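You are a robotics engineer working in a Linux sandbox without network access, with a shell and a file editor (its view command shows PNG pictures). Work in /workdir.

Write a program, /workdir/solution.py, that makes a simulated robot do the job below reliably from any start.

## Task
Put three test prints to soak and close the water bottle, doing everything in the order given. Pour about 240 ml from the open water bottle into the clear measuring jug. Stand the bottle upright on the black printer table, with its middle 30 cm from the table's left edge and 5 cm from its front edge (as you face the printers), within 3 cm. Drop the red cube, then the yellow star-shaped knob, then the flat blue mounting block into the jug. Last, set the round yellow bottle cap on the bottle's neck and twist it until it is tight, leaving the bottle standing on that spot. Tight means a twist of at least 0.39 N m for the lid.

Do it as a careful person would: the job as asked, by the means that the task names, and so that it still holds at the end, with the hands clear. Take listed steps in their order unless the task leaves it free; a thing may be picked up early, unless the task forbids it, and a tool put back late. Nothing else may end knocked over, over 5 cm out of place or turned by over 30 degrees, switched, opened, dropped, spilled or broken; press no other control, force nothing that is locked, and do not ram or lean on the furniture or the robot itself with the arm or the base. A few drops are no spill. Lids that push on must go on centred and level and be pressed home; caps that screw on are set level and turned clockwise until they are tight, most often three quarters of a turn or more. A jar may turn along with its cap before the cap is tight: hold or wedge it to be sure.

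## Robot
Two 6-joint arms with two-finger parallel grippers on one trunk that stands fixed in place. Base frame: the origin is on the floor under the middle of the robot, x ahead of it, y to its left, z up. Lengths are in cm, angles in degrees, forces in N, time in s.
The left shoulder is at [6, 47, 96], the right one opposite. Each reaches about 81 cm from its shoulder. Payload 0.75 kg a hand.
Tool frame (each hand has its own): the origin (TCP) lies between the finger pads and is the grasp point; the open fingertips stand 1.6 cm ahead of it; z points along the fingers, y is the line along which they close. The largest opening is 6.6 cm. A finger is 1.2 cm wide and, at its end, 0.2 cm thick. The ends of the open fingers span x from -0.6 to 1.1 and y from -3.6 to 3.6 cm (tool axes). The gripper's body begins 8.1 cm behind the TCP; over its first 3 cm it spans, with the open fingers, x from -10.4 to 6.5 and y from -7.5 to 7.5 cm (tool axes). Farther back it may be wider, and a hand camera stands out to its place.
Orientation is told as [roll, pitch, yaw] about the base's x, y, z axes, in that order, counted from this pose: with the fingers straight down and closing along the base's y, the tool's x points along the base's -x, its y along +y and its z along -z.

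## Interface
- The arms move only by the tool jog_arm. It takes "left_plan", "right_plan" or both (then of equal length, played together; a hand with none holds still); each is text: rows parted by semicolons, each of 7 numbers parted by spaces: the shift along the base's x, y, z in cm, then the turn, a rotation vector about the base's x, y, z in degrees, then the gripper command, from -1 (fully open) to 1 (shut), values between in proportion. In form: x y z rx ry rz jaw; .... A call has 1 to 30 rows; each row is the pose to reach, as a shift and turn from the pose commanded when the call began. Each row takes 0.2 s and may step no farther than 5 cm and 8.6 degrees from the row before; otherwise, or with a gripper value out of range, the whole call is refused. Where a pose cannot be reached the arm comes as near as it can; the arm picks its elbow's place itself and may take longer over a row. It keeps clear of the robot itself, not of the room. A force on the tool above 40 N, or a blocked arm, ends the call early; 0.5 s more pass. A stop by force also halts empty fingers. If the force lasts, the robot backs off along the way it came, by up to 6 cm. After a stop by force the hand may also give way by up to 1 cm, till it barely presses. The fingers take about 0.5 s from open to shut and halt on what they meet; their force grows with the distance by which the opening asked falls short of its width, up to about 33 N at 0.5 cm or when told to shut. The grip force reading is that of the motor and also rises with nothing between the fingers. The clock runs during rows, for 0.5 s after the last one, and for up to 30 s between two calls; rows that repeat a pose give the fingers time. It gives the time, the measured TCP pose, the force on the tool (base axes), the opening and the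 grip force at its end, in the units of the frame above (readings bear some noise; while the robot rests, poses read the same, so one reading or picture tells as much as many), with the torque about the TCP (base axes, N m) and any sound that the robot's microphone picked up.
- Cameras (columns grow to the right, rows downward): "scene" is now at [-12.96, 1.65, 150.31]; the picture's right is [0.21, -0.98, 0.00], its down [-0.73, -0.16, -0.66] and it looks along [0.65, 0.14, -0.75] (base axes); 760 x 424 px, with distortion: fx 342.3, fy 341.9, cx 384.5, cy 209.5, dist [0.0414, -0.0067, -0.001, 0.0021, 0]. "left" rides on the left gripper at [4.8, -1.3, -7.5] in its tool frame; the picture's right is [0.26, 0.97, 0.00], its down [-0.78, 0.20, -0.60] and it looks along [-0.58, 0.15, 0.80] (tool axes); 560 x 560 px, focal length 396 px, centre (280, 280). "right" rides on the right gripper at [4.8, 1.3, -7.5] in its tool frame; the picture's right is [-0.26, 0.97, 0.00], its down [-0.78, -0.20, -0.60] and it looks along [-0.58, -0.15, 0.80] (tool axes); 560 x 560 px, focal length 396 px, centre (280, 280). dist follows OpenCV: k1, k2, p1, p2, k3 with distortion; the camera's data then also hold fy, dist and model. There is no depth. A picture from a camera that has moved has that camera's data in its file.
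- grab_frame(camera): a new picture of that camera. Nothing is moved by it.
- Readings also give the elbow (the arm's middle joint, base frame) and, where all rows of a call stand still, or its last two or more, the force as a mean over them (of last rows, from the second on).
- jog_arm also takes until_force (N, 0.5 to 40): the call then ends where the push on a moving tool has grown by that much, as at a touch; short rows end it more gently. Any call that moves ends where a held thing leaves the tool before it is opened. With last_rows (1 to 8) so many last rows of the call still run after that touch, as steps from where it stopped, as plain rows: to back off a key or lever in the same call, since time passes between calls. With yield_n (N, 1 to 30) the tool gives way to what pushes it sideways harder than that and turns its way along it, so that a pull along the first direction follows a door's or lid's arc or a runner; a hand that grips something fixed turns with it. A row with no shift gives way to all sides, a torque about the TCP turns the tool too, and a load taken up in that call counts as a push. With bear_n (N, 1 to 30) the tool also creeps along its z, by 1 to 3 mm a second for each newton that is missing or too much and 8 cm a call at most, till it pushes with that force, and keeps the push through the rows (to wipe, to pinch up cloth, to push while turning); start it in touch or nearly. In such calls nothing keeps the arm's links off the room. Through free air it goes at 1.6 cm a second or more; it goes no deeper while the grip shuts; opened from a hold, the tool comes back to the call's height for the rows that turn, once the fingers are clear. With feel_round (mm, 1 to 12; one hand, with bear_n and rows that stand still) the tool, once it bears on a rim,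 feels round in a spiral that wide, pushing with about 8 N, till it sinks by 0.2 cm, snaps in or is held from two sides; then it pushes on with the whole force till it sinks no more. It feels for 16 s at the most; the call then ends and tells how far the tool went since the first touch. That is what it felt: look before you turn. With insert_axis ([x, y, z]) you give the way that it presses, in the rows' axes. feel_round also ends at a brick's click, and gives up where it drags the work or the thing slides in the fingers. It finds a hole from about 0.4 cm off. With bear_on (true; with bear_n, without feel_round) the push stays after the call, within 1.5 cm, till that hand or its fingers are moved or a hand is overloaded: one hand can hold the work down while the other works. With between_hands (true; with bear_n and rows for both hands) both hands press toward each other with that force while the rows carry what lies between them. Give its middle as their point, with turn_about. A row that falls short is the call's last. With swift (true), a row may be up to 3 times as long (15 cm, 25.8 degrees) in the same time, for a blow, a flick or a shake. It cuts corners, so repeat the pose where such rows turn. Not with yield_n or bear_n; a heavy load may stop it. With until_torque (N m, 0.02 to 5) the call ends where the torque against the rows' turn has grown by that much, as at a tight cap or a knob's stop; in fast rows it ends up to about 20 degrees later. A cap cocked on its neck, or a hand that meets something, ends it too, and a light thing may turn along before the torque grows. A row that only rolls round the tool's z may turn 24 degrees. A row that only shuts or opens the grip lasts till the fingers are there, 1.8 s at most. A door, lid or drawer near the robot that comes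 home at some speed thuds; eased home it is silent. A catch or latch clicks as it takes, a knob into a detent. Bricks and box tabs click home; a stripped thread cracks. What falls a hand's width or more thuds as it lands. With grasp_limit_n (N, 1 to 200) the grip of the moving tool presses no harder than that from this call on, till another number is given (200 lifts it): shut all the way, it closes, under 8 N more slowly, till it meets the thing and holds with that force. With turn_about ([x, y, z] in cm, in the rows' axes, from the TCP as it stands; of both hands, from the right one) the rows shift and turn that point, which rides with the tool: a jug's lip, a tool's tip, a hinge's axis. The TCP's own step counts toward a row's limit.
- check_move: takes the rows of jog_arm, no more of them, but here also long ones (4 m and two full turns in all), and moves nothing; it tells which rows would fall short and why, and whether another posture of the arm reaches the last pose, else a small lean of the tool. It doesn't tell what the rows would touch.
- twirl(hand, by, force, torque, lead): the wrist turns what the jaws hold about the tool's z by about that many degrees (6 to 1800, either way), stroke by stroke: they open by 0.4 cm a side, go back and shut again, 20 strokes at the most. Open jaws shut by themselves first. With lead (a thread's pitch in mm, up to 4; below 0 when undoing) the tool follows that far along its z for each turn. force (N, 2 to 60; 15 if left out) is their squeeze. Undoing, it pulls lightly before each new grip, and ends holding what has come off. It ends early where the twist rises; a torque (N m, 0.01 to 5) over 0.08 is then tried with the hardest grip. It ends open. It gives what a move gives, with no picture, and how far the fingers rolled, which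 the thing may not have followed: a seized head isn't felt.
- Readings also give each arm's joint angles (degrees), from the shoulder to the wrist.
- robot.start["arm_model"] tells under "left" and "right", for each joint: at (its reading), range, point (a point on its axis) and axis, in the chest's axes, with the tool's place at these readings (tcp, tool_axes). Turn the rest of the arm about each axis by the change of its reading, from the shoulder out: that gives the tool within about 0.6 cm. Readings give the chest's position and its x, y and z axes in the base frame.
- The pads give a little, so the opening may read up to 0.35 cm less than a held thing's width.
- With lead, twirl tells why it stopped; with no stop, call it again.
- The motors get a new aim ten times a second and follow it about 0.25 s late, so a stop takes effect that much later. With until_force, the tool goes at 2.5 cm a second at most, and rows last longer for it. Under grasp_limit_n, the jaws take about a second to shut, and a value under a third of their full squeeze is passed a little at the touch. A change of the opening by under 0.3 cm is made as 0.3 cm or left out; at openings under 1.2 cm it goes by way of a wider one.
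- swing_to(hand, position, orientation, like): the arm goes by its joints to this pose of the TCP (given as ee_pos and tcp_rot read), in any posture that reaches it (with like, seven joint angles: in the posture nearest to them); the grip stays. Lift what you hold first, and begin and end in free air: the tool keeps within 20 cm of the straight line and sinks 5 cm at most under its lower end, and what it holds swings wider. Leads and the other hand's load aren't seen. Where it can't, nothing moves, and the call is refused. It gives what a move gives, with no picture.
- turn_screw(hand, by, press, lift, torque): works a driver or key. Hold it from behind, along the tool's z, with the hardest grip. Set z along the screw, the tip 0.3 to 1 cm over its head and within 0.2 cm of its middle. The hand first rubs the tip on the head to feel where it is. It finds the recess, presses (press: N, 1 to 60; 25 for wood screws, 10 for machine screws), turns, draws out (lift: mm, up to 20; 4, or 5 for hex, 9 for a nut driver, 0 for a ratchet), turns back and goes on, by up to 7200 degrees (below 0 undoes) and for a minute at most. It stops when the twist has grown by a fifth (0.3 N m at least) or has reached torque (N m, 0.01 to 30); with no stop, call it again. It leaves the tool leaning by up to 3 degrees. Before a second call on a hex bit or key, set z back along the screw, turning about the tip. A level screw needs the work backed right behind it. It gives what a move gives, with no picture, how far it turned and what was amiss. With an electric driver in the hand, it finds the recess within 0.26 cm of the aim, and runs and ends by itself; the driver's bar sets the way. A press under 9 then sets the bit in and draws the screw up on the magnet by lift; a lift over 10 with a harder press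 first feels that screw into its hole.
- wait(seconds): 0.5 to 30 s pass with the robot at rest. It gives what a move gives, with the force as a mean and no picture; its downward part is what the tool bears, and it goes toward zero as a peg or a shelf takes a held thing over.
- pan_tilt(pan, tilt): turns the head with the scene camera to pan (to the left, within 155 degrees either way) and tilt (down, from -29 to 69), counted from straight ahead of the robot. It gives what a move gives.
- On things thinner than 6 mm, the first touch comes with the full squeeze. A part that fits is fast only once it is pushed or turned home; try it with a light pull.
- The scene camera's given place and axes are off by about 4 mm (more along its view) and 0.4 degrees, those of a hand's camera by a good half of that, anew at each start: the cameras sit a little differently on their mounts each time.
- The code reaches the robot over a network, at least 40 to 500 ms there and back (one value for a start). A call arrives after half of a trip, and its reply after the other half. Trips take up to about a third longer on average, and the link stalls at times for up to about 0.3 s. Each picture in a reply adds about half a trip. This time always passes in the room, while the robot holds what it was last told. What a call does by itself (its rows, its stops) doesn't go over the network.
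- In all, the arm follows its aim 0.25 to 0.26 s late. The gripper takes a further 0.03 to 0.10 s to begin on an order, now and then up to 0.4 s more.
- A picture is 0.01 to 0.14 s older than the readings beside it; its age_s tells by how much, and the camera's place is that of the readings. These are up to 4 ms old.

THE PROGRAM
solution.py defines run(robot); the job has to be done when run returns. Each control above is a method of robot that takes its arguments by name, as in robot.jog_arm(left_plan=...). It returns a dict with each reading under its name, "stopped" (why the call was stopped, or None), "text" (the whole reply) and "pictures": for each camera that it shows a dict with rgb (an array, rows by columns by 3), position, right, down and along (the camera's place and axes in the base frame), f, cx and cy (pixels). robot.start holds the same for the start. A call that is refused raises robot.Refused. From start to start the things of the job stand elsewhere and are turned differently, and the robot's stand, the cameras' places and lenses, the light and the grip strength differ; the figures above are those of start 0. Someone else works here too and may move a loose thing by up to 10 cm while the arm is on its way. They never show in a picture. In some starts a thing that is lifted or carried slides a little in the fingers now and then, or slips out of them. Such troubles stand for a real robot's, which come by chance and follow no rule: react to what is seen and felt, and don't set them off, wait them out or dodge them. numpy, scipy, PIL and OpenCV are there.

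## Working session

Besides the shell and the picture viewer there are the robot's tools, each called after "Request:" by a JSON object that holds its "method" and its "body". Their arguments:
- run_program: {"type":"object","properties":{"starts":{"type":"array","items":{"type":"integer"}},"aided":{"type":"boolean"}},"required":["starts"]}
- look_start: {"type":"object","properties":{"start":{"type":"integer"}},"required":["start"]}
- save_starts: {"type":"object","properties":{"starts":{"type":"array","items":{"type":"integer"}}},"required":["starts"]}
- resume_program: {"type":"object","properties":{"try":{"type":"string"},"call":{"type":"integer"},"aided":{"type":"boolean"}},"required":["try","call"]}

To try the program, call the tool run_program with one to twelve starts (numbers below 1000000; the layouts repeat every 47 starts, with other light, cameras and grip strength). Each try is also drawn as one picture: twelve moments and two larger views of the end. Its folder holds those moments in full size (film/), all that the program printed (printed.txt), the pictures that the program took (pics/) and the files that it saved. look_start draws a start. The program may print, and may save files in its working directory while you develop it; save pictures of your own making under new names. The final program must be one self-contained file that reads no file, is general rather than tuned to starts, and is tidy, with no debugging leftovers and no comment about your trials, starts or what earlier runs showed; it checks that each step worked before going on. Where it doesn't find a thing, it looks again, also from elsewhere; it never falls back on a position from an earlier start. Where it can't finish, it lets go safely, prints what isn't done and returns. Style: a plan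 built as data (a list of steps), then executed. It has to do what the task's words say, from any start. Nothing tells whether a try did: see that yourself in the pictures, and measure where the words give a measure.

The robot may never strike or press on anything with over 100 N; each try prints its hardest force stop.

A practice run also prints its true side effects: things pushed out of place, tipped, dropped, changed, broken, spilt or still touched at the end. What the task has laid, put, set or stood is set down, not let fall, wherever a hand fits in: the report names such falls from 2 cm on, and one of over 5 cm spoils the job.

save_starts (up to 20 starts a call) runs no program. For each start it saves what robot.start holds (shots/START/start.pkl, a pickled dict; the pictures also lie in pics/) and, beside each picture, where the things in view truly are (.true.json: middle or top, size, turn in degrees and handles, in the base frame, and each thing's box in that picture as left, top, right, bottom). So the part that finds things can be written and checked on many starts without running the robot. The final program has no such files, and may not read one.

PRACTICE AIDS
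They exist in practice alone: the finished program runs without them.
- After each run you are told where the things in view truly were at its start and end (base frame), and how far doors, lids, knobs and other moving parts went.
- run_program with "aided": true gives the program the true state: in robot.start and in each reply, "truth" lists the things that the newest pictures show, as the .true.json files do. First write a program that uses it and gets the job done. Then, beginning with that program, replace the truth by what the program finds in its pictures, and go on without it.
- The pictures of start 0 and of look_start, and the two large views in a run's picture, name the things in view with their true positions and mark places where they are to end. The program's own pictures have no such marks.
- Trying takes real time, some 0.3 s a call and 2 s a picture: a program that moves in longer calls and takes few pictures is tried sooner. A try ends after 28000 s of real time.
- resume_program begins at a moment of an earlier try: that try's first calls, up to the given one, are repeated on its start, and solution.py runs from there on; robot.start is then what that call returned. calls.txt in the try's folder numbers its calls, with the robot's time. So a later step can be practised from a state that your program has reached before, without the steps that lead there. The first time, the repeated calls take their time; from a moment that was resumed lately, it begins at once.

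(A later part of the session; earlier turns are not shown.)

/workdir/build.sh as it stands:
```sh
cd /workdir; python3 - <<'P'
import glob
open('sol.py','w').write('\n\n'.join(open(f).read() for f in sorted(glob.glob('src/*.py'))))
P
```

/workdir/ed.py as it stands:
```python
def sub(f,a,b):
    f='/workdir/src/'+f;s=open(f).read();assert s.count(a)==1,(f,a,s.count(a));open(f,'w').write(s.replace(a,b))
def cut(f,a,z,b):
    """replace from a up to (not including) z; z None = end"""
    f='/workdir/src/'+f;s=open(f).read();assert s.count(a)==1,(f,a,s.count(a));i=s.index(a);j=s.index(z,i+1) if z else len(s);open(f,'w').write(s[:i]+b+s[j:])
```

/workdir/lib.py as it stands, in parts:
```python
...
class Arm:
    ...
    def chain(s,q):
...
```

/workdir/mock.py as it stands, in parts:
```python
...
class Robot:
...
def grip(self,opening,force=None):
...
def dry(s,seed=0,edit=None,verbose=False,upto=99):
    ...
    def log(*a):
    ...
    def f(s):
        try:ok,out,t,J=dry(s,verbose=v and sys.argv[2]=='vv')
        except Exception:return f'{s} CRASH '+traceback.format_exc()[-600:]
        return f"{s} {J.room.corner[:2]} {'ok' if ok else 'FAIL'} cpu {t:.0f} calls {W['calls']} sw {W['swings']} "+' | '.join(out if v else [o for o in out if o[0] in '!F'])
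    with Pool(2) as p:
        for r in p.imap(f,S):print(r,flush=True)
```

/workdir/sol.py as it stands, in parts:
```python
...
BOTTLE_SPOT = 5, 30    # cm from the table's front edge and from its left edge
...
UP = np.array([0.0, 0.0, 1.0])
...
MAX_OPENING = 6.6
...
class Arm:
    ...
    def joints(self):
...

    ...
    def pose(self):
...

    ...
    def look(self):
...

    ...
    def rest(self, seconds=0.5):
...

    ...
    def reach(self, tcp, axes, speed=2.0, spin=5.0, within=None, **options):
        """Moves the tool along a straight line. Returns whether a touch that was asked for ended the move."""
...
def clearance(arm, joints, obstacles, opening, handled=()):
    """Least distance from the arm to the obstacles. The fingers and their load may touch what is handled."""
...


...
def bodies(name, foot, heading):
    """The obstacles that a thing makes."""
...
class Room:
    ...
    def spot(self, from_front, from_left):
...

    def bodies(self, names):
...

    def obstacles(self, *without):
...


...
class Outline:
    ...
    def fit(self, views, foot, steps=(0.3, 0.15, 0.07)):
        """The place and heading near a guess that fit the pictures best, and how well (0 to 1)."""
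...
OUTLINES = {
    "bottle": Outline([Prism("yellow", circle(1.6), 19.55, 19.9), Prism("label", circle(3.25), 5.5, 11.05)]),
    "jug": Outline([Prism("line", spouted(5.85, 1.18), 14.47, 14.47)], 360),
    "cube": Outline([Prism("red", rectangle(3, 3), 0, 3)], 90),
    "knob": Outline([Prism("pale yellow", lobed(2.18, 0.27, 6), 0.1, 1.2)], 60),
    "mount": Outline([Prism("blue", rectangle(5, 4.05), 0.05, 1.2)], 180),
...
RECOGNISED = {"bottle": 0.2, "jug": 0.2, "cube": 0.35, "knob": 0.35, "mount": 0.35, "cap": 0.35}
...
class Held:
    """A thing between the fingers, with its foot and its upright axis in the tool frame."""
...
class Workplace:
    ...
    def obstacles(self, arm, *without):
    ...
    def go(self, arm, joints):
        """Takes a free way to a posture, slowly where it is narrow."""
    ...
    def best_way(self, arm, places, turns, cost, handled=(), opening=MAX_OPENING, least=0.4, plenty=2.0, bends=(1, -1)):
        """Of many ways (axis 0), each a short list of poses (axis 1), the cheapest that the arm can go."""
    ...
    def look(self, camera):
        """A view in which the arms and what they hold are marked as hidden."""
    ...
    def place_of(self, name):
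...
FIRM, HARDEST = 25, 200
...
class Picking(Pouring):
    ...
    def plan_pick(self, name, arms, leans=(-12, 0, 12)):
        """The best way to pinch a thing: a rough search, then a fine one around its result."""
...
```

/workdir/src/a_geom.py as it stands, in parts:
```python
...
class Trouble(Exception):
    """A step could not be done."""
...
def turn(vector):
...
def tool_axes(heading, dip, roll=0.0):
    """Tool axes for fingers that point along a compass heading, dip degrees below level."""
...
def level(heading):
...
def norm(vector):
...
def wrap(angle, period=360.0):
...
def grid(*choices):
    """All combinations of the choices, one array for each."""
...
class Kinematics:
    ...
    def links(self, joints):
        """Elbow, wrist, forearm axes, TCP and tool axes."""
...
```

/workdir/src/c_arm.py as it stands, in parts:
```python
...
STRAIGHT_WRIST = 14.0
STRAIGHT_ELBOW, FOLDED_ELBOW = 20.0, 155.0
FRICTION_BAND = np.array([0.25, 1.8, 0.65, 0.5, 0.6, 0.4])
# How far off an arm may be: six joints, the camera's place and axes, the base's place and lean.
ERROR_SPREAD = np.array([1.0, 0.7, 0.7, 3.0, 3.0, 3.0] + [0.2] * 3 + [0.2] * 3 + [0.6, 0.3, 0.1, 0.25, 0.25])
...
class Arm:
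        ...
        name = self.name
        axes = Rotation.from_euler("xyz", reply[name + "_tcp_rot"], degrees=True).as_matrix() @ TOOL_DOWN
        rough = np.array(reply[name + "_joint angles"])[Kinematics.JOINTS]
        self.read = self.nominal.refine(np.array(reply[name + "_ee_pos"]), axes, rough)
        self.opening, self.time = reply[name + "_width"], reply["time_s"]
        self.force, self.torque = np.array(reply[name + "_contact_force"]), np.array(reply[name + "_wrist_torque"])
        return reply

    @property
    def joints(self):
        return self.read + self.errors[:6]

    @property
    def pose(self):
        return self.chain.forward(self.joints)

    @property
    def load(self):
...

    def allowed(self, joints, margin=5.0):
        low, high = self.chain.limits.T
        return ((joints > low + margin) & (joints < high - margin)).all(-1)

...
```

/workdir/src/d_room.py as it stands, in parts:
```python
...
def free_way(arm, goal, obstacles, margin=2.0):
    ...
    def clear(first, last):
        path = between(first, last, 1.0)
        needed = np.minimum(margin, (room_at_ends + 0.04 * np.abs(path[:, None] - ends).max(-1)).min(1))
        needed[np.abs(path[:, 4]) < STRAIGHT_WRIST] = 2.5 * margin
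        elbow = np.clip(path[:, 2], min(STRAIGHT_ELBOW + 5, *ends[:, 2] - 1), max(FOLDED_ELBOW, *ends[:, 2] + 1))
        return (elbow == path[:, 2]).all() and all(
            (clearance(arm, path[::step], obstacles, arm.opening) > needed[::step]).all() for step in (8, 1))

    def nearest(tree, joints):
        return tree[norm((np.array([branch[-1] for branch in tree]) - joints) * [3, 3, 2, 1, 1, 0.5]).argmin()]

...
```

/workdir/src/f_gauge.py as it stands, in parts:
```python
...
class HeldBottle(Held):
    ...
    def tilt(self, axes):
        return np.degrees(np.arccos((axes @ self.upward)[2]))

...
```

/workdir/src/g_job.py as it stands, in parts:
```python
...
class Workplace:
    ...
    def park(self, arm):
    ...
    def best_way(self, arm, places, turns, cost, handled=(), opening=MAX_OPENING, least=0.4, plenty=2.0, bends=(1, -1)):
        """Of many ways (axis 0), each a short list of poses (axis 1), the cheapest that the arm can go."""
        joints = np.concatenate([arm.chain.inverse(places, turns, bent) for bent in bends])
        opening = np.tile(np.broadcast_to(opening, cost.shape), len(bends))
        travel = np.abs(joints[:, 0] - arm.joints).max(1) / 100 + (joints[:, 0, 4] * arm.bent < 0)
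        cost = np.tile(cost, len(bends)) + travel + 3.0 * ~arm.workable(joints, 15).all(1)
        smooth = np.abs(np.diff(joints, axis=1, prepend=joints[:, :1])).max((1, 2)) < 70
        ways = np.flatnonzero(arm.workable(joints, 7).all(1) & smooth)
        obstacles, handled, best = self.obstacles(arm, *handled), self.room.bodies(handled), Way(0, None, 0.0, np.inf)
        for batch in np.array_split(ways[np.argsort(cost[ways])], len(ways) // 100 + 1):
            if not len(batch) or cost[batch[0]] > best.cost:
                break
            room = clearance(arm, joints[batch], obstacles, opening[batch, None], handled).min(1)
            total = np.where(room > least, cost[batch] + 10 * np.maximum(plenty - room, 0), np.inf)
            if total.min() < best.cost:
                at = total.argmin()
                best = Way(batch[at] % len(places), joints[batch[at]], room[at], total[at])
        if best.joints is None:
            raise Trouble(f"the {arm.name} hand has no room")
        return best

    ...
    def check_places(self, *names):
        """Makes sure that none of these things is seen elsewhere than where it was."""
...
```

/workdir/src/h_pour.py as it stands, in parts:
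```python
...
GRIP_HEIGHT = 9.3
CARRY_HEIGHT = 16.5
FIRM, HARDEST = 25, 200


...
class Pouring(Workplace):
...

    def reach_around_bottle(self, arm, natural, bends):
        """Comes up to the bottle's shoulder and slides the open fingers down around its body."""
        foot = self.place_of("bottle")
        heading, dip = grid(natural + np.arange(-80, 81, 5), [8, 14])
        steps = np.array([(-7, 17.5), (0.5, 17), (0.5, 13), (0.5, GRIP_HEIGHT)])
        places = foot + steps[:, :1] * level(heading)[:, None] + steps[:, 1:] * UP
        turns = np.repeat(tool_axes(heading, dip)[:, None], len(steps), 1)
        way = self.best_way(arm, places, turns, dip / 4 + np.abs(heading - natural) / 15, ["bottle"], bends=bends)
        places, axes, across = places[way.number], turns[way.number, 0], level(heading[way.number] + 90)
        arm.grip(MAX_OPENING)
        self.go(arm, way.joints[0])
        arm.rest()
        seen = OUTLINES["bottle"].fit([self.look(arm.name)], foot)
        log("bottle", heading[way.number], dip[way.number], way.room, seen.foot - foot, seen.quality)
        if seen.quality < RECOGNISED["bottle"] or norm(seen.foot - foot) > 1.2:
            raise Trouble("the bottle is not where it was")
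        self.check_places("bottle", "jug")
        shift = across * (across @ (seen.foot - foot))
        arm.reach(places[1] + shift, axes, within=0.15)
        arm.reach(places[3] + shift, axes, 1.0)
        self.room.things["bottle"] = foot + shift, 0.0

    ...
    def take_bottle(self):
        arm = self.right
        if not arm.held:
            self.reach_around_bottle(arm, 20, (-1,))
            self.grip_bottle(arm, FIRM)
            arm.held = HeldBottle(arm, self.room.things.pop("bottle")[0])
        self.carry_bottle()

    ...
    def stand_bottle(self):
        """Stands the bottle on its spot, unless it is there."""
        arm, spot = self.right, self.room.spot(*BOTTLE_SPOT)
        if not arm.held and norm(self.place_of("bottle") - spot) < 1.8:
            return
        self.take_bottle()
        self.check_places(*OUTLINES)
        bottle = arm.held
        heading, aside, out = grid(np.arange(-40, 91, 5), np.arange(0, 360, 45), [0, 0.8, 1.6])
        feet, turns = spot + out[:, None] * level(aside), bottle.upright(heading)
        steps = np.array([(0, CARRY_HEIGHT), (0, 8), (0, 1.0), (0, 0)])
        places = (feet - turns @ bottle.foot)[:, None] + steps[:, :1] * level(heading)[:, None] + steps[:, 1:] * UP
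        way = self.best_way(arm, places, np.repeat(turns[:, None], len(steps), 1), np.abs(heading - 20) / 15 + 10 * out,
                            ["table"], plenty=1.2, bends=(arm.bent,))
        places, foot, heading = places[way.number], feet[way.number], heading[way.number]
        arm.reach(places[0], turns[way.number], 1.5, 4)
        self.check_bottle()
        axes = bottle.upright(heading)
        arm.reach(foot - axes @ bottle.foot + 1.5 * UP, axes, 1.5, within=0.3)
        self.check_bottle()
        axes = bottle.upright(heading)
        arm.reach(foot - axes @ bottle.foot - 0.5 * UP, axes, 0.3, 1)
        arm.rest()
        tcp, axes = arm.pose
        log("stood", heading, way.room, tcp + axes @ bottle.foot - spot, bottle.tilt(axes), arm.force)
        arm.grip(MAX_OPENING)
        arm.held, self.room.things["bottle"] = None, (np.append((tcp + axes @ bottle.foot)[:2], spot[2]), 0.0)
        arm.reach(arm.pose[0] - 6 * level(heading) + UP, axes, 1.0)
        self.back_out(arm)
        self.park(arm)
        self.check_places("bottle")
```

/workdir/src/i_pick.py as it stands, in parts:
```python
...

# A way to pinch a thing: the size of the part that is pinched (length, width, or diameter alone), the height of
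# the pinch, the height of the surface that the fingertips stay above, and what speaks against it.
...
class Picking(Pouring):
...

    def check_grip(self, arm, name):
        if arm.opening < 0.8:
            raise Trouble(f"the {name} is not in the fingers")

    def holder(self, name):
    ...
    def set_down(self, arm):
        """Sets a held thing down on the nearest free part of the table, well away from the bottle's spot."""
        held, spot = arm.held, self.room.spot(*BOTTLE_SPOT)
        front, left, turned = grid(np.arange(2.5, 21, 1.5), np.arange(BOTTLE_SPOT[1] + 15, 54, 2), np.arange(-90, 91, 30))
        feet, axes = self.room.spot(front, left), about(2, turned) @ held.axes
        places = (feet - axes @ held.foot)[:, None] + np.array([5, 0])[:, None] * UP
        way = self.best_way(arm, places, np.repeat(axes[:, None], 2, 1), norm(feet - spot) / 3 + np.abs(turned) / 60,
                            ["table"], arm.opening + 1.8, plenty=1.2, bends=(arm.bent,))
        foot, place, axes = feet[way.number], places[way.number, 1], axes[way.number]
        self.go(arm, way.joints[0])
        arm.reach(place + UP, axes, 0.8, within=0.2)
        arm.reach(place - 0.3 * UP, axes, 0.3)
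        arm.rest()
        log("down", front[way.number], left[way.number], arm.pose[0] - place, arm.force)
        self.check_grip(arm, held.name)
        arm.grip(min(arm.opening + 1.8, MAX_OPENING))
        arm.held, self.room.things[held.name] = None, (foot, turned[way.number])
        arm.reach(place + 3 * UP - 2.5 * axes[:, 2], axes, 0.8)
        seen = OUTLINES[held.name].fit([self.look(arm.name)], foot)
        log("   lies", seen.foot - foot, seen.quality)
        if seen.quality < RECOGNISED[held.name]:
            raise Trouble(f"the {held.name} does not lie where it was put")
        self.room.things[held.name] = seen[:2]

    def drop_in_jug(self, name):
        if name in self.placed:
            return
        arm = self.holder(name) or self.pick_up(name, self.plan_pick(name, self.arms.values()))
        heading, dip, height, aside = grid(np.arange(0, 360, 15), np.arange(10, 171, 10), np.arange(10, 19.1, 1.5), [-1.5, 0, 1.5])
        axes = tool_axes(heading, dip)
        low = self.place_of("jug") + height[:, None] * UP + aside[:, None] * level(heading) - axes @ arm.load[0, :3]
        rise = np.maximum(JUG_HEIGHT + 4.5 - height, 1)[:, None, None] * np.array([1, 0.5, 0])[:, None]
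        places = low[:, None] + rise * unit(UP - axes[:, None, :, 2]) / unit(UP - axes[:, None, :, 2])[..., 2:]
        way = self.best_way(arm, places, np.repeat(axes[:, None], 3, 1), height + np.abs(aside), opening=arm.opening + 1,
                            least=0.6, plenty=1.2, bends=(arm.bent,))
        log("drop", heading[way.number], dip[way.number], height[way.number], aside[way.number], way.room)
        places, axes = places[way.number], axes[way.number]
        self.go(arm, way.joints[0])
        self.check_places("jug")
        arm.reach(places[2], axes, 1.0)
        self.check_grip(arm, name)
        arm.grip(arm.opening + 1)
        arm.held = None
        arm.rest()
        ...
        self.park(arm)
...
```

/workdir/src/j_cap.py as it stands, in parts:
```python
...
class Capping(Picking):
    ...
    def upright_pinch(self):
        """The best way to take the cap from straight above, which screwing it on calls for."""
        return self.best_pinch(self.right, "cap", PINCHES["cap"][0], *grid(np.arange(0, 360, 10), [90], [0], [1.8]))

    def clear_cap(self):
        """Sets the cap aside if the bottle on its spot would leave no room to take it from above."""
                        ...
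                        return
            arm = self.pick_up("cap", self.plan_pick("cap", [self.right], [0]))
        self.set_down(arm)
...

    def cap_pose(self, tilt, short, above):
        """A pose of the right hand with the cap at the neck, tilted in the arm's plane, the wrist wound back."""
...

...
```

```bash
cd /workdir; export OMP_NUM_THREADS=1 OPENBLAS_NUM_THREADS=1; cat > m1.py <<'P'
from mock import *
from multiprocessing import Pool
def f(s):
    ok,out,t,J=dry(s,upto=1)
    J.room.things['cap']=J.room.spot(19,46),0.
    res=[]
    def room(p):
        if p is None:return None
        q=p.joints
        return clearance(p.arm,q,J.obstacles(p.arm,'cube','table'),p.opening,J.room.bodies(['cube','table'])).min()
    def tr(arms):
        try:p=J.plan_pick('cube',arms);return f'{p.arm.name[0]} cost {p.cost:4.1f} room {room(p):4.1f} h{wrap(J.room.things["cube"][1]+p.closing-90):4.0f} d{p.dip:3.0f} l{p.lean:3.0f}'
        except Trouble:return '-'*36
    res.append(tr(J.arms.values()))
    J.room.things['bottle']=J.room.spot(5,30),0.
    res.append(tr(J.arms.values()))
    del J.room.things['bottle']
    res.append(tr([J.left]))
    res.append(tr([J.right]))
    return f'{s:2d} '+' | '.join(res)
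with Pool(2) as p:
    for r in p.imap(f,range(47)):print(r,flush=True)
P
python3 m1.py
```

```text
 0 r cost 25.9 room -0.5 h-168 d140 l  0 | r cost 20.8 room -0.1 h  90 d 80 l  4 | l cost 17.5 room  1.3 h -90 d117 l 24 | r cost  2.7 room  1.9 h -90 d124 l  0
 1 r cost  5.1 room  1.8 h  54 d 63 l  0 | r cost 10.7 room  1.6 h  15 d 40 l  0 | l cost  1.2 room  1.7 h-111 d 97 l  0 | r cost  3.8 room  1.5 h -21 d 96 l  8
 2 r cost  2.3 room  1.7 h   8 d 60 l  0 | r cost  2.3 room  1.7 h   8 d 60 l  0 | l cost  2.4 room  1.7 h   8 d 60 l  0 | r cost  2.2 room  1.9 h -82 d110 l  0
 3 r cost  2.4 room  1.7 h-139 d104 l  0 | r cost  8.1 room  1.6 h  17 d 44 l  0 | l cost  5.8 room  1.7 h-145 d103 l  0 | r cost  1.5 room  1.5 h -49 d104 l  0
 4 r cost  6.2 room  1.5 h  42 d 43 l  0 | l cost  5.3 room  1.4 h-132 d120 l  0 | l cost  2.3 room  1.6 h-123 d120 l  0 | r cost  4.6 room  1.8 h  48 d 50 l  0
 5 r cost  2.2 room  1.7 h  31 d 60 l  0 | r cost  3.9 room  1.5 h  25 d 51 l  0 | l cost  1.8 room  1.7 h-149 d110 l  0 | r cost  1.9 room  1.7 h -59 d110 l  0
 6 l cost  1.1 room  1.7 h-149 d 93 l  0 | l cost  2.7 room  1.6 h-149 d 99 l  4 | l cost  1.1 room  1.7 h-149 d 93 l  0 | r cost  1.4 room  1.8 h -59 d 97 l  0
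 7 l cost  2.7 room  1.6 h   2 d 53 l  0 | l cost  2.6 room  1.7 h   2 d 56 l  0 | l cost  2.6 room  1.7 h   2 d 56 l  0 | r cost  1.8 room  1.7 h -88 d100 l  0
 8 r cost 10.2 room  1.1 h  35 d 31 l  0 | r cost 10.2 room  0.8 h  26 d 40 l  0 | l cost 10.3 room  1.1 h  47 d 66 l  0 | r cost  2.1 room  1.9 h -64 d114 l  0
 9 l cost  8.0 room  1.6 h  51 d 57 l 12 | r cost 18.3 room  0.2 h  48 d 54 l  0 | l cost  8.9 room  1.5 h -57 d130 l  0 | r cost  5.4 room  1.5 h -57 d133 l  0
10 r cost  5.7 room  1.5 h  12 d 50 l  0 | l cost  6.4 room  1.4 h   6 d 47 l  4 | l cost  5.7 room  1.5 h  12 d 50 l  0 | r cost  2.1 room  1.8 h -90 d107 l  0
11 l cost 15.2 room  0.6 h -15 d 53 l  0 | l cost  2.4 room  1.7 h   0 d 60 l  0 | l cost  1.5 room  1.7 h -90 d104 l  0 | r cost  2.3 room  2.1 h  90 d 60 l  0
12 l cost  2.3 room  1.5 h -15 d 59 l  0 | l cost  2.3 room  1.5 h -15 d 59 l  0 | l cost  1.5 room  1.9 h-105 d104 l  0 | r cost  2.1 room  1.6 h  75 d 63 l  0
13 r cost  9.6 room  1.2 h  75 d 37 l  0 | r cost 15.1 room  0.9 h  21 d 27 l  0 | l cost 17.6 room  1.0 h  33 d 50 l  0 | r cost  2.5 room  1.7 h -90 d117 l  0
14 r cost  2.5 room  1.6 h   7 d 56 l  0 | r cost  2.5 room  1.6 h   7 d 56 l  0 | l cost  2.6 room  1.6 h   7 d 56 l  0 | r cost  2.4 room  1.9 h -83 d117 l  0
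15 l cost  1.8 room  1.6 h  10 d 70 l  0 | l cost  1.8 room  1.6 h  10 d 70 l  0 | l cost  1.8 room  1.6 h  10 d 70 l  0 | r cost  1.8 room  1.6 h  10 d 70 l  0
16 r cost  4.7 room  1.6 h  10 d 41 l  0 | r cost  4.7 room  1.6 h  10 d 41 l  0 | l cost  1.4 room  1.5 h -86 d100 l  0 | r cost  1.8 room  1.5 h -86 d100 l  0
17 l cost  2.4 room  2.0 h-119 d120 l  0 | l cost  3.8 room  1.5 h-119 d117 l  4 | l cost  2.4 room  2.0 h-119 d120 l  0 | r cost  4.0 room  1.5 h  61 d 53 l  4
18 l cost  2.9 room  1.6 h-127 d130 l  0 | r cost  9.1 room  1.5 h  38 d 40 l -8 | l cost  2.9 room  1.6 h-127 d130 l  0 | r cost  4.4 room  1.9 h-127 d150 l  0
19 l cost  2.2 room  1.7 h   3 d 63 l  0 | l cost  2.2 room  1.7 h   3 d 63 l  0 | l cost  2.2 room  1.7 h   3 d 63 l  0 | r cost  2.2 room  1.7 h  93 d 60 l  0
20 l cost 18.9 room -0.1 h-180 d137 l  0 | l cost  5.8 room  1.5 h   6 d 23 l  0 | l cost  4.4 room  1.5 h -90 d107 l  8 | r cost  2.9 room  3.5 h  90 d 50 l  0
21 l cost 22.0 room  0.4 h-162 d154 l  0 | l cost  8.5 room  1.4 h  60 d 61 l  8 | l cost  2.4 room  1.8 h-108 d120 l  0 | r cost  4.9 room  2.5 h  72 d 50 l  0
22 r cost  3.2 room  2.0 h  34 d 43 l  0 | r cost  3.7 room  1.6 h  34 d 37 l  0 | l cost  3.5 room  2.0 h  34 d 43 l  0 | r cost  3.2 room  2.0 h  34 d 43 l  0
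23 l cost  2.2 room  2.1 h -11 d 60 l  0 | l cost  1.6 room  1.5 h -11 d 73 l  0 | l cost  1.2 room  1.8 h-101 d 97 l  0 | r cost  1.7 room  1.5 h -11 d 73 l  0
24 r cost 25.0 room -0.5 h   9 d 41 l  0 | r cost 17.4 room  0.6 h  21 d 30 l  0 | l cost 23.2 room  0.1 h  15 d 37 l  0 | r cost  2.5 room  1.9 h -90 d120 l  0
25 l cost  2.8 room  1.6 h-157 d100 l -4 | l cost  2.8 room  1.7 h-157 d100 l -4 | l cost  1.5 room  1.6 h -67 d104 l  0 | r cost  2.0 room  2.0 h -67 d107 l  0
26 r cost  3.3 room  1.6 h-169 d140 l  0 | r cost  3.3 room  1.6 h-169 d140 l  0 | l cost  3.4 room  1.6 h-169 d140 l  0 | r cost  2.7 room  2.0 h -79 d127 l  0
27 l cost  1.2 room  1.7 h-144 d 97 l  0 | l cost  1.8 room  1.5 h-144 d 80 l  0 | l cost  0.7 room  2.2 h -54 d 90 l  0 | r cost  1.3 room  1.8 h  36 d 80 l  0
28 l cost  1.0 room  2.1 h-157 d 90 l  0 | r cost  2.0 room  1.6 h 107 d 90 l  0 | l cost  1.0 room  2.1 h-157 d 90 l  0 | r cost  1.0 room  1.7 h 113 d 86 l  0
29 l cost  2.9 room  1.5 h-132 d123 l  0 | l cost  2.8 room  1.4 h-132 d110 l  0 | l cost  1.9 room  1.6 h-132 d111 l  0 | r cost  2.7 room  1.6 h-132 d111 l  0
30 l cost  3.9 room  1.5 h-134 d110 l  0 | l cost 11.8 room  1.2 h-128 d107 l 12 | l cost  3.1 room  1.7 h-128 d110 l  0 | r cost  3.6 room  1.6 h 136 d 43 l  0
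31 r cost  1.7 room  1.6 h  15 d 70 l  0 | r cost  6.5 room  1.4 h   3 d 66 l -4 | l cost  1.6 room  1.5 h  15 d 76 l  0 | r cost  1.4 room  1.5 h  15 d 76 l  0
32 r cost  8.8 room  1.3 h  68 d 37 l  0 | l cost 13.5 room  1.5 h-118 d123 l  8 | l cost 12.8 room  1.6 h-103 d120 l 16 | r cost  6.1 room  1.5 h-100 d130 l -8
33 l cost 29.0 room -0.5 h 178 d 80 l 16 | l cost 28.9 room -0.5 h 172 d 83 l 12 | l cost 28.9 room -0.5 h 172 d 83 l 12 | r cost 24.7 room -0.2 h  70 d 30 l  0
34 r cost  8.8 room  1.4 h-125 d147 l  0 | r cost 12.2 room  0.7 h  40 d 40 l  0 | l cost 15.2 room  0.7 h  40 d 40 l  0 | r cost  8.8 room  1.4 h-125 d147 l  0
35 l cost  1.6 room  1.5 h-166 d100 l  0 | l cost  1.6 room  1.5 h-166 d100 l  0 | l cost  1.6 room  1.5 h-166 d100 l  0 | r cost  1.9 room  1.5 h-166 d100 l  0
36 l cost  8.6 room  1.5 h  14 d 43 l 12 | r cost 16.3 room  0.3 h  11 d 40 l  0 | l cost  2.5 room  1.4 h -82 d110 l  0 | r cost  2.3 room  1.6 h -82 d111 l  0
37 r cost 26.5 room -0.4 h-155 d153 l  0 | l cost 25.5 room -0.4 h  97 d 77 l -4 | l cost 25.5 room -0.4 h  97 d 77 l -4 | r cost  5.6 room  1.4 h 100 d 40 l -4
38 l cost  2.6 room  1.6 h-109 d123 l  0 | l cost  6.5 room  1.5 h-112 d113 l 12 | l cost  1.9 room  1.6 h-109 d111 l  0 | r cost  3.6 room  3.0 h-106 d119 l  0
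39 r cost  2.3 room  2.0 h  20 d 60 l  0 | l cost  1.8 room  1.6 h-160 d107 l  0 | l cost  1.8 room  1.7 h-160 d107 l  0 | r cost  2.3 room  2.0 h  20 d 60 l  0
40 l cost  2.8 room  1.5 h-132 d124 l  0 | l cost  7.5 room  1.5 h-153 d139 l  0 | l cost  2.8 room  1.5 h-132 d124 l  0 | r cost  4.4 room  2.8 h-132 d150 l  0
41 r cost 18.5 room  0.2 h  80 d 36 l  0 | r cost 16.2 room  0.3 h 161 d 74 l -4 | l cost 22.3 room  1.0 h  80 d 67 l-24 | r cost  7.5 room  1.6 h -82 d127 l  0
42 l cost 17.1 room  0.9 h  42 d 56 l  0 | l cost 17.7 room  0.2 h-108 d113 l  8 | l cost  3.0 room  1.5 h-108 d123 l  0 | r cost  4.2 room  1.6 h-102 d120 l  0
43 l cost  2.8 room  1.7 h  -2 d 53 l  0 | l cost  2.8 room  1.7 h  -2 d 53 l  0 | l cost  1.7 room  1.7 h -92 d107 l  0 | r cost  2.3 room  1.7 h  88 d 60 l  0
44 r cost 14.8 room  0.3 h  30 d 43 l  0 | r cost 17.3 room  0.2 h  27 d 36 l  0 | l cost 17.1 room  0.4 h-150 d133 l  0 | r cost  6.7 room  1.5 h 105 d 40 l  0
45 r cost 24.6 room  0.3 h  30 d 37 l  0 | r cost 16.7 room  1.2 h-123 d130 l 24 | l cost 20.8 room  1.0 h-123 d127 l 20 | r cost  4.6 room  1.9 h -99 d124 l  0
46 l cost 16.9 room  0.1 h   0 d 53 l  0 | l cost  3.7 room  1.7 h   0 d 37 l  0 | l cost  3.7 room  1.7 h   0 d 37 l  0 | r cost  2.0 room  1.5 h -90 d104 l  0
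```

```bash
cd /workdir; export OMP_NUM_THREADS=1 OPENBLAS_NUM_THREADS=1; cp -r src src_038; python3 - <<'P'
from ed import *
cut('i_pick.py','# A way to pinch','    def check_grip','''# A part to pinch a thing by: its size (length and width, or diameter alone), the height of the pinch, the height
# of the surface that the fingertips stay above, how far off its middle it may be taken, and what speaks against it.
Part = namedtuple("Part", "size height floor slack cost")
PARTS = {"cube": [Part((3, 3), 2.0, 0.2, 0.7, 0), Part((3, 3), 2.6, 1.0, 0.7, 2)],
         "knob": [Part((1.9,), 2.2, 1.2, 0, 0), Part((4.8,), 0.85, 0, 0, 1)],
         "mount": [Part((5, 4.05), 0.85, 0, 0.7, 0)],
         "cap": [Part((3.2,), 0.85, 0, 0, 0)]}
TIP_GAP = 0.25

# How the hand comes to a part: the direction in which the fingers close, counted from the part's own heading, their
# dip and sideways lean, their play around it, and how far off its middle they are, across and along that direction.
Pinch = namedtuple("Pinch", "closing dip lean play across along")
Pick = namedtuple("Pick", "cost arm part pinch joints")


def pinch_opening(part, pinch):
    width = part.size[0] if len(part.size) == 1 else np.abs(level(pinch.closing)[..., :2]) @ part.size
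    return np.minimum(width + np.abs(pinch.lean) / 30 + pinch.play + 2 * np.abs(pinch.along), MAX_OPENING)


def pinch_poses(part, pinch, foot, heading):
    """Poses from which the hand looks at a thing, comes down over it, and pinches it."""
    closing, dip, lean, _, across, along = (np.asarray(value, float) for value in pinch)
    axes, ahead = tool_axes(heading + closing - 90, dip), level(heading + closing - 90)
    beyond = (part.height - part.floor - TIP_GAP - 0.6 * np.abs(np.cos(np.radians(dip)))) / np.sin(np.radians(dip))
    back = np.array([2.5, 0, 0]) + 1.6 - np.minimum(beyond, 1.6)[..., None]
    steps = np.array([3.0, 1.5, 0])[:, None] * UP - back[..., None] * axes[..., None, :, 2]
    leaning = turn(ahead * lean[..., None])
    height = part.height + np.abs(np.sin(np.radians(lean))) * pinch_opening(part, pinch) / 2
    middle = foot + height[..., None] * UP + across[..., None] * ahead + along[..., None] * level(heading + closing)
    return middle[..., None, :] + steps @ leaning.mT, np.repeat((leaning @ axes)[..., None, :, :], 3, -3)


class Picking(Pouring):
    """Picking up the small things, setting them aside and dropping them into the jug."""

    def best_pinch(self, arm, name, part, pinches):
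        """The best of these pinches (rows) for a part of a thing."""
        pinch = Pinch(*np.transpose(pinches))
        opening, askew = pinch_opening(part, pinch), np.abs(wrap(pinch.closing, 90)) * (len(part.size) > 1)
        cost = (part.cost + askew / 5 + np.abs(pinch.lean) / 3 + np.abs(pinch.dip - 90) / 20 + 5 * (1.8 - pinch.play)
                + 4 * np.abs(pinch.across) + 3 * np.abs(pinch.along))
        poses = pinch_poses(part, pinch, self.place_of(name), self.room.things[name][1])
        way = self.best_way(arm, *poses, cost, [name, "table"], opening, least=-1.0, plenty=1.5)
        return Pick(way.cost, arm, part, Pinch(*pinches[way.number]), way.joints)

    def plan_pick(self, name, arms, lean=20):
        """The best way to pinch a thing: a rough search, then ever finer ones around its result."""
        self.place_of(name)
        picks, chance = [], np.random.default_rng(0)
        rough = np.transpose(grid(np.arange(0, 360, 15), np.arange(20, 161, 10), np.unique([-lean, 0, lean]) / 2, 1.4, 0, 0))
        for arm, part in product(arms, PARTS[name]):
            with suppress(Trouble):
                pick = self.best_pinch(arm, name, part, rough)
                limits = np.array([[-90, 15, -lean, 1.0, -part.slack, -part.slack], [450, 165, lean, 1.8, part.slack, part.slack]])
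                for spread in (1, 1, 0.5, 0.25):
                    changes = chance.normal(size=(600, 6)) * [12, 9, 8, 0.4, 0.5, 0.5] * (chance.random((600, 6)) < 0.6)
                    pick = self.best_pinch(arm, name, part, np.vstack([pick.pinch, np.clip(pick.pinch + spread * changes, *limits)]))
                picks.append(pick)
        if not picks:
            raise Trouble(f"no hand fits around the {name}")
        return min(picks, key=lambda pick: pick.cost)

    def pick_up(self, name, pick):
        arm, (expected, heading) = pick.arm, self.room.things[name]
        arm.grip(pinch_opening(pick.part, pick.pinch))
        self.go(arm, pick.joints[0])
        arm.rest()
        seen = OUTLINES[name].fit([self.look(arm.name)], expected)
        log("pick", name, arm.name, np.array([pick.cost, wrap(heading + pick.pinch.closing - 90), *pick.pinch[1:]]), seen.foot - expected, round(seen.heading - heading), round(seen.quality, 2))
        if seen.quality < RECOGNISED[name] or norm(seen.foot - expected) > 0.8:
            raise Trouble(f"the {name} is not where it was")
        places, turns = pinch_poses(pick.part, pick.pinch, seen.foot, heading)
        arm.reach(places[1], turns[1], 0.8, within=0.2)
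        arm.reach(places[2], turns[2], 0.4, within=0.15)
        log("   at", arm.pose[0] - places[2], arm.force)
        arm.grip(0, HARDEST)
        self.check_grip(arm, name)
        arm.held = Held(name, arm, seen.foot)
        del self.room.things[name]
        arm.reach(places[1], turns[1], 0.6)
        arm.reach(places[0], turns[0], 0.8)
        log("   opening", arm.opening)
        self.check_grip(arm, name)
        return arm

''')
sub('j_cap.py','PINCHES["cap"][0], *grid(np.arange(0, 360, 10), [90], [0], [1.8]))','PARTS["cap"][0], np.transpose(grid(np.arange(0, 360, 10), 90, 0, 1.8, 0, 0)))')
sub('j_cap.py','[self.right], [0]))','[self.right], lean=0))')
P
sh build.sh; cat > m1.py <<'P'
from mock import *
from multiprocessing import Pool
def f(s):
    ok,out,t,J=dry(s,upto=1)
    J.room.things['cap']=J.room.spot(19,46),0.
    res=[]
    def tr(n,arms):
        try:
            p=J.plan_pick(n,arms);r=clearance(p.arm,p.joints,J.obstacles(p.arm,n,'table'),pinch_opening(p.part,p.pinch),J.room.bodies([n,'table'])).min()
            return f'{p.arm.name[0]} c{p.cost:4.1f} R{r:4.1f} h{wrap(J.room.things[n][1]+p.pinch.closing-90):4.0f} d{p.pinch.dip:3.0f} l{p.pinch.lean:3.0f} {np.array(p.pinch[3:])}'.ljust(52)
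        except Trouble:return '-'*36
    t=time.process_time()
    for off in(0,2):
        J.room.things['bottle']=J.room.spot(5,30+off),0.
        res.append(tr('cube',J.arms.values()))
        res.append(tr('knob',J.arms.values())[:32])
    return f'{s:2d} '+' | '.join(res)+f' {time.process_time()-t:.0f}s'
with Pool(2) as p:
    for r in p.imap(f,[0,1,8,9,11,13,24,30,32,33,34,36,37,41,42,44,45]):print(r,flush=True)
P
python3 m1.py
```

```text
 0 r c19.9 R-0.1 h  90 d 79 l  0 [1.8 0.  0. ]          | r c 3.1 R 1.5 h  91 d 50 l  0 [1 | r c18.8 R 0.8 h  33 d 51 l -0 [ 1.8 -0.7  0. ]       | r c 6.9 R 0.9 h -40 d101 l  0 [1 18s
 1 r c 7.2 R 1.4 h 147 d 93 l -9 [1.8 0.  0. ]          | r c 3.7 R 1.5 h  99 d 50 l -2 [1 | l c 2.8 R 1.6 h-119 d 95 l  0 [ 1.8 -0.   0. ]       | l c 8.0 R 1.3 h -86 d 51 l  0 [1 10s
 8 r c 9.0 R 1.3 h  29 d 34 l  0 [ 1.8 -0.7  0. ]       | r c 3.2 R 1.5 h  94 d 49 l  0 [1 | r c 8.2 R 1.4 h  37 d 56 l  0 [ 1.8 -0.7  0. ]       | l c 8.3 R 1.4 h -88 d 48 l  5 [1 11s
 9 r c17.2 R 0.6 h  34 d 65 l  6 [1.8 0.  0. ]          | r c 5.4 R 1.1 h -45 d 95 l  0 [1 | r c11.3 R 1.5 h 117 d 71 l-17 [ 1.8 -0.1  0. ]       | r c 3.9 R 1.3 h -36 d 97 l  1 [1 16s
11 l c 2.3 R 1.5 h   0 d 61 l  0 [1.8 0.  0. ]          | r c 3.3 R 1.5 h  96 d 48 l  0 [1 | l c 2.3 R 1.5 h   0 d 61 l  0 [1.8 0.  0. ]          | l c 4.7 R 1.3 h -86 d 51 l  0 [1 10s
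13 r c14.0 R 1.3 h  20 d 20 l  0 [ 1.8 -0.7  0. ]       | r c 3.2 R 1.5 h  85 d 47 l  0 [1 | r c13.1 R 1.3 h  29 d 36 l  0 [ 1.8 -0.4  0. ]       | r c 6.5 R 1.3 h -32 d 94 l -1 [1 10s
24 r c16.3 R 1.0 h  21 d 29 l  0 [ 1.8 -0.7 -0. ]       | r c 2.7 R 1.5 h  95 d 58 l  0 [1 | r c14.9 R 1.2 h  29 d 46 l -0 [ 1.8 -0.7  0. ]       | r c 3.9 R 1.5 h 101 d 48 l -1 [1 12s
30 l c10.3 R 1.3 h-133 d109 l 13 [1.8 0.  0. ]          | r c 2.3 R 1.5 h  32 d 91 l  4 [1 | l c 2.5 R 1.5 h-131 d109 l  0 [ 1.8 -0.  -0. ]       | r c 4.4 R 1.4 h  88 d 48 l  0 [1 11s
32 l c13.4 R 1.5 h-119 d123 l  7 [1.8 0.  0. ]          | r c 2.1 R 1.5 h  30 d 89 l  4 [1 | l c13.2 R 1.5 h-120 d123 l  6 [1.8 0.  0. ]          | r c 3.9 R 1.5 h  29 d 90 l 10 [1 12s
33 l c28.2 R-0.3 h 170 d 82 l 11 [ 1.8 -0.  -0.2]       | r c 2.7 R 1.5 h  90 d 55 l  0 [1 | r c27.6 R-0.4 h  82 d 63 l -7 [ 1.8 -0.   0. ]       | r c 3.7 R 1.5 h  96 d 48 l -1 [1 13s
34 r c 8.6 R 1.3 h  38 d 39 l -0 [ 1.8 -0.7 -0. ]       | r c 3.1 R 1.5 h  32 d 87 l  6 [1 | r c 7.6 R 1.5 h  43 d 40 l  0 [ 1.8 -0.7  0. ]       | r c 2.5 R 1.3 h -33 d 90 l -0 [1 10s
36 r c15.1 R 0.4 h  11 d 39 l  0 [1.8 0.  0. ]          | r c 4.1 R 1.5 h  30 d 90 l 10 [1 | l c12.9 R 0.8 h  13 d 41 l  4 [ 1.8  0.  -0.1]       | r c 6.6 R 0.9 h  51 d 90 l -0 [1 17s
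37 l c25.1 R-0.5 h 100 d 78 l -3 [1.8 0.  0. ]          | r c 2.7 R 1.5 h  90 d 55 l  0 [1 | l c25.1 R-0.5 h 100 d 78 l -3 [1.8 0.  0. ]          | r c 3.7 R 1.5 h  96 d 48 l -1 [1 16s
41 r c16.5 R 0.4 h  71 d 72 l  3 [ 1.8 -0.   0. ]       | r c 2.8 R 1.5 h  90 d 56 l  0 [1 | r c12.9 R 1.1 h  74 d 71 l 10 [ 1.8 -0.1  0.6]       | r c 3.4 R 1.5 h  95 d 48 l -0 [1 10s
42 l c16.5 R 0.3 h-108 d112 l  8 [1.8 0.  0. ]          | r c 5.7 R 1.3 h 106 d 49 l -2 [1 | l c 9.2 R 1.1 h-111 d118 l  5 [ 1.8  0.  -0.1]       | l c 5.4 R 1.2 h -92 d 50 l  0 [1 19s
44 r c17.1 R 0.2 h  26 d 40 l  0 [1.8 0.  0. ]          | r c 3.0 R 1.5 h  82 d 51 l  0 [1 | r c13.1 R 0.8 h  30 d 44 l  0 [ 1.8 -0.7  0. ]       | r c 4.7 R 1.5 h  30 d 90 l 12 [1 16s
45 r c16.1 R 1.4 h-123 d127 l 20 [ 1.8  0.6 -0.2]       | r c10.9 R 0.6 h -53 d108 l -0 [1 | r c11.5 R 1.4 h  57 d 61 l 10 [ 1.8 -0.   0. ]       | r c 7.1 R 1.5 h -80 d 52 l  1 [1 14s
```

```bash
cd /workdir; export OMP_NUM_THREADS=1 OPENBLAS_NUM_THREADS=1; python3 - <<'P'
from ed import *
# shoulder singularity
sub('c_arm.py','STRAIGHT_ELBOW, FOLDED_ELBOW = 20.0, 155.0\n','STRAIGHT_ELBOW, FOLDED_ELBOW = 20.0, 155.0\nOVER_SHOULDER = 8.0\n')
cut('c_arm.py','    def allowed(self','    @property\n    def bent','''    def regular(self, joints):
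        """Whether the elbow is neither stretched nor folded, and the wrist is not over the shoulder."""
        outward = (self.chain.links(joints)[1] - self.chain.shoulder) * level(self.chain.side * joints[..., 0])
        return (joints[..., 2] > STRAIGHT_ELBOW) & (joints[..., 2] < FOLDED_ELBOW) & (outward.sum(-1) > OVER_SHOULDER)

    def workable(self, joints, margin=5.0):
        """Whether postures keep a margin from the joints' ends and from where the arm is singular."""
        low, high = self.chain.limits.T + [[0, 0, STRAIGHT_ELBOW, 0, 0, 0], [0, 0, FOLDED_ELBOW - 180, 0, 0, 0]]
        return (((joints > low + margin) & (joints < high - margin)).all(-1) & self.regular(joints)
                & (np.abs(joints[..., 4]) > STRAIGHT_WRIST + margin / 2))

''')
cut('d_room.py','        elbow = np.clip(path','    def nearest','''        return arm.regular(path[np.abs(path - ends[0]).max(1) > 5]).all() and all(
            (clearance(arm, path[::step], obstacles, arm.opening) > needed[::step]).all() for step in (8, 1))

''')
sub('f_gauge.py','np.arccos((axes @ self.upward)[2])','np.arccos(min((axes @ self.upward)[2], 1))')
sub('g_job.py','cost[batch] + 10 * np.maximum(plenty - room, 0), np.inf)','cost[batch] + 10 * np.maximum(plenty - room, 0) + 30 * np.maximum(0.4 - room, 0), np.inf)')
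sub('i_pick.py','askew / 5 +','askew / 8 +')
# lift look-ahead
sub('h_pour.py','''        steps = np.array([(-7, 17.5), (0.5, 17), (0.5, 13), (0.5, GRIP_HEIGHT)])
''','''        steps = np.array([(-7, 17.5), (0.5, 17), (0.5, 13), (0.5, GRIP_HEIGHT), (0.5, GRIP_HEIGHT + lift)])
''')
sub('h_pour.py','def reach_around_bottle(self, arm, natural, bends):','def reach_around_bottle(self, arm, natural, bends, lift=0.0):')
sub('h_pour.py','self.reach_around_bottle(arm, 20, (-1,))','self.reach_around_bottle(arm, 20, (-1,), CARRY_HEIGHT)')
sub('h_pour.py','self.check_places("bottle", "jug")','self.check_places("jug")')
sub('h_pour.py','- spot) < 1.8:','- spot) < 2.4:')
sub('h_pour.py','''        way = self.best_way(arm, places, np.repeat(turns[:, None], len(steps), 1), np.abs(heading - 20) / 15 + 10 * out,
                            ["table"], plenty=1.2, bends=(arm.bent,))''','''        crowding = np.maximum(15 - norm(feet - self.place_of("cube")), 0) if "cube" in self.room.things else 0
        way = self.best_way(arm, places, np.repeat(turns[:, None], len(steps), 1), np.abs(heading - 20) / 15 + 6 * out + 9 * crowding,
                            ["table"], plenty=1.2, bends=(arm.bent,))''')
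# two-stage clearing of the cap
cut('i_pick.py','        """Sets a held thing down on','        feet, axes = self','''        """Sets a held thing down on the nearest free part of the table, if it can be, well away from the bottle's spot."""
        held, spot = arm.held, self.room.spot(*BOTTLE_SPOT)
        front, left, turned = grid(np.arange(2.5, 21, 1.5), np.arange(9, 54, 2), np.arange(-90, 91, 30))
''')
sub('i_pick.py','''        way = self.best_way(arm, places, np.repeat(axes[:, None], 2, 1), norm(feet - spot) / 3 + np.abs(turned) / 60,
                            ["table"], arm.opening + 1.8, plenty=1.2, bends=(arm.bent,))''','''        cost = norm(feet - spot) / 3 + np.abs(turned) / 60 + 20 * (left < BOTTLE_SPOT[1] + 15)
        way = self.best_way(arm, places, np.repeat(axes[:, None], 2, 1), cost, ["table"], arm.opening + 1.8,
                            plenty=1.2, bends=(arm.bent,))''')
cut('j_cap.py','    def clear_cap','    def cap_pose','''    def cap_is_clear(self):
        """Whether the cap can be taken from above while the bottle is on its spot."""
        try:
            return norm(self.place_of("cap") - self.room.spot(*BOTTLE_SPOT)) > 13 and self.upright_pinch().cost < 10
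        except Trouble:
            return False

    def clear_cap(self):
        for _ in range(3):
            if self.cap_is_clear():
                break
            self.set_down(self.holder("cap") or self.pick_up("cap", self.plan_pick("cap", [self.right], lean=0)))
            self.park(self.right)

''')
sub('i_pick.py','np.unique([-lean, 0, lean]) / 2','np.unique([-lean, 0, lean]) / 2')
P
sh build.sh; sed -i 's/for r in p.imap(f,S):print(r,flush=True)/for r in p.imap(f,S):\n            if v or "FAIL" in r or "CRASH" in r:print(r,flush=True)/; s/try:ok,out,t,J=dry(s,verbose/try:ok,out,t,J=dry(s,s\/\/47,verbose/' mock.py; time python3 mock.py 'range(141)'; python3 mock.py '[11,42,33,37,0]' v
```

```text
10 [25. 15.] FAIL cpu 1 calls 40 sw 1 !trouble: the right arm cannot go straight to [ 29. -22.  86.] | FAILED stand the bottle on its spot
31 [25. 15.] FAIL cpu 1 calls 40 sw 1 !trouble: the right arm cannot go straight to [ 29. -22.  86.] | FAILED stand the bottle on its spot
57 [25. 15.] FAIL cpu 1 calls 40 sw 1 !trouble: the right arm cannot go straight to [ 29. -22.  86.] | FAILED stand the bottle on its spot
104 [25. 15.] FAIL cpu 1 calls 41 sw 1 !trouble: the right arm cannot go straight to [ 29. -22.  86.] | FAILED stand the bottle on its spot
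125 [25. 15.] FAIL cpu 1 calls 40 sw 1 !trouble: the right arm cannot go straight to [ 29. -22.  86.] | FAILED stand the bottle on its spot
11 [25. 25.] ok cpu 9 calls 146 sw 5 pick cap right [ 6.4 88.6 45.4 0. 1.8 0. 0. ] | down 7.0 29 | pick cap right [ 2.2 25.5 59.5 0. 1.8 0. 0. ] | down 19.0 45 | bottle 20 14 2.9 | pour 30 20.1 1.4 | stood 20 1.3 [ 0. -1.6 -0.5] | pick cube left [ 2.3 0. 61.2 0. 1.8 0. 0. ] | drop 30 80 11.5 0.0 1.4 | pick knob left [ 6.2 -87.4 50.3 0. 1.8 0. 0. ] | drop 225 90 10.0 0.0 1.3 | pick mount right [ 2.9 90. 87.7 5.2 1.8 0. 0. ] | drop 225 140 14.5 0.0 1.2 | bottle -70 8 2.3 | pick cap right [ 0.7 10. 90. 0. 1.8 0. 0. ]
42 [25. 25.] ok cpu 12 calls 142 sw 4 pick cap right [ 6.1 87.8 45.7 0. 1.8 0. 0. ] | down 7.0 29 | pick cap right [ 2.2 15.6 60. 0. 1.8 0. 0. ] | down 19.0 45 | bottle 20 14 2.0 | pour 15 20.1 1.4 | stood 20 1.3 [-0. -1.6 -0.5] | pick cube left [ 10.1 -110.4 116.3 6.1 1.8 0.1 -0.2] | drop 270 110 11.5 0.0 1.2 | pick knob left [ 7.4 -93.6 48.4 1.1 1.8 0. 0. ] | drop 210 90 10.0 0.0 1.2 | pick mount right [ 2.9 90. 87.7 5.2 1.8 0. 0. ] | drop 90 50 14.5 0.0 1.5 | bottle -60 14 1.7 | pick cap right [ 0.7 10. 90. 0. 1.8 0. 0. ]
33 [30. 20.] ok cpu 7 calls 130 sw 2 pick cap right [ 1.6 35.7 71.7 0. 1.8 0. 0. ] | down 17.5 45 | bottle 40 8 2.3 | pour 25 20.1 1.2 | stood 35 1.4 [-0. 0. -0.5] | pick cube right [ 30.5 132.8 60.8 -20. 1.8 0. 0.5] | drop 75 60 11.5 0.0 1.3 | pick knob right [ 2.7 90.2 55.5 0. 1.8 0. 0. ] | drop 90 50 13.0 0.0 1.2 | pick mount right [ 3.3 90. 89.9 1.4 1.8 0. -0.7] | drop 225 120 13.0 0.0 1.3 | bottle -30 14 2.1 | pick cap right [ 0.7 20. 90. 0. 1.8 0. 0. ]
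37 [30. 20.] ok cpu 10 calls 126 sw 2 pick cap right [ 1.3 45.7 78.7 0. 1.8 0. 0. ] | down 17.5 45 | bottle 20 8 2.4 | pour 10 20.1 1.3 | stood 35 1.4 [-0. -0.8 -0.5] | pick cube right [26.4 34.6 44.5 0. 1. -0.7 0. ] | drop 45 60 13.0 0.0 1.5 | pick knob right [ 3. 91.7 52.1 0. 1.8 0. 0. ] | drop 105 50 13.0 0.0 1.3 | pick mount right [ 3.3 90. 89.9 1.4 1.8 0. -0.7] | drop 75 60 13.0 0.0 1.1 | bottle -45 8 2.5 | pick cap right [ 0.7 20. 90. 0. 1.8 0. 0. ]
0 [30. 20.] ok cpu 10 calls 129 sw 2 pick cap right [ 2.3 26.7 57.7 0. 1.8 0. 0. ] | down 19.0 45 | bottle 20 8 2.7 | pour 10 20.1 1.6 | stood 35 1.4 [ 0. -1.6 -0.5] | pick cube right [16.7 30. 51.9 -0. 1.8 -0.7 -0. ] | drop 45 60 13.0 0.0 1.2 | pick knob right [ 8. -35.6 97.5 -4.5 1.8 0. 0. ] | drop 30 60 13.0 0.0 1.3 | pick mount right [ 2.9 90. 87.7 5.2 1.8 0. 0. ] | drop 210 120 13.0 0.0 1.2 | bottle -45 8 2.5 | pick cap right [ 0.7 10. 90. 0. 1.8 0. 0. ]
real	7m22.165s
user	14m27.578s
sys	0m4.170s
```

```bash
cd /workdir; export OMP_NUM_THREADS=1 OPENBLAS_NUM_THREADS=1; python3 - <<'P'
from ed import *
sub('h_pour.py','steps = np.array([(0, CARRY_HEIGHT), (0, 8), (0, 1.0), (0, 0)])','steps = np.array([(0, CARRY_HEIGHT), (0, 8), (0, 0), (-RETREAT, 1)])')
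sub('h_pour.py','arm.reach(arm.pose[0] - 6 * level(heading) + UP, axes, 1.0)','arm.reach(arm.pose[0] - RETREAT * level(heading) + UP, axes, 1.0)')
sub('h_pour.py','CARRY_HEIGHT = 16.5\n','CARRY_HEIGHT = 16.5\nRETREAT = 5.0\n')
P
sh build.sh; python3 mock.py '[10,31,32,57,78,79,104,125,126]' v | grep -o '^[0-9]* .*sw [0-9]*\|stood[^|]*\|!.*' | paste - -; ls runs | tail -22 | tr '\n' ' '; grep -h "check jug\|search jug" runs/0[23]*/o.txt | head -60
```

```text
10 [25. 15.] FAIL cpu 1 calls 36 sw 1	!trouble: the right hand has no room | FAILED stand the bottle on its spot
31 [25. 15.] FAIL cpu 1 calls 36 sw 1	!trouble: the right hand has no room | FAILED stand the bottle on its spot
32 [25. 15.] FAIL cpu 1 calls 36 sw 1	!trouble: the right hand has no room | FAILED stand the bottle on its spot
57 [25. 15.] FAIL cpu 1 calls 36 sw 1	!trouble: the right hand has no room | FAILED stand the bottle on its spot
78 [25. 15.] FAIL cpu 1 calls 36 sw 1	!trouble: the right hand has no room | FAILED stand the bottle on its spot
79 [25. 15.] FAIL cpu 1 calls 36 sw 1	!trouble: the right hand has no room | FAILED stand the bottle on its spot
104 [25. 15.] FAIL cpu 1 calls 37 sw 1	!trouble: the right hand has no room | FAILED stand the bottle on its spot
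125 [25. 15.] FAIL cpu 1 calls 36 sw 1	!trouble: the right hand has no room | FAILED stand the bottle on its spot
126 [25. 15.] FAIL cpu 1 calls 37 sw 1	!trouble: the right hand has no room | FAILED stand the bottle on its spot
018_start2 019_start2 020_start2 021_start2 022_start2 023_start2 024_start2 025_start2 026_start6 027_start6 028_start6 029_start6 030_start6 031_start6 032_start6 033_start6 034_start6 035_start6 036_start6 037_start6 038_start17 038_start41 89 check jug [0. 0.1 0. ] 0.40
102 check jug [0.04 0.03 0. ] 0.36
106 check jug [0.06 0.03 0. ] 0.35
113 check jug [0.01 -0.03 0. ] 0.34
144 check jug [0. 0.02 0. ] 0.57
240 check jug [0.07 0.01 0. ] 0.54
265 check jug [0.03 0.04 0. ] 0.61
289 check jug [0.02 -0.01 0. ] 0.41
305 check jug [0.01 0. 0. ] 0.47
305 check jug [0.01 0. 0. ] 0.47
305 check jug [0. -0. 0.] 0.46
305 check jug [-0. -0. 0.] 0.46
89 check jug [-0.12 -0.08 0. ] 0.24
89 search jug [-0.12 -0.08 0. ] 0.24
```

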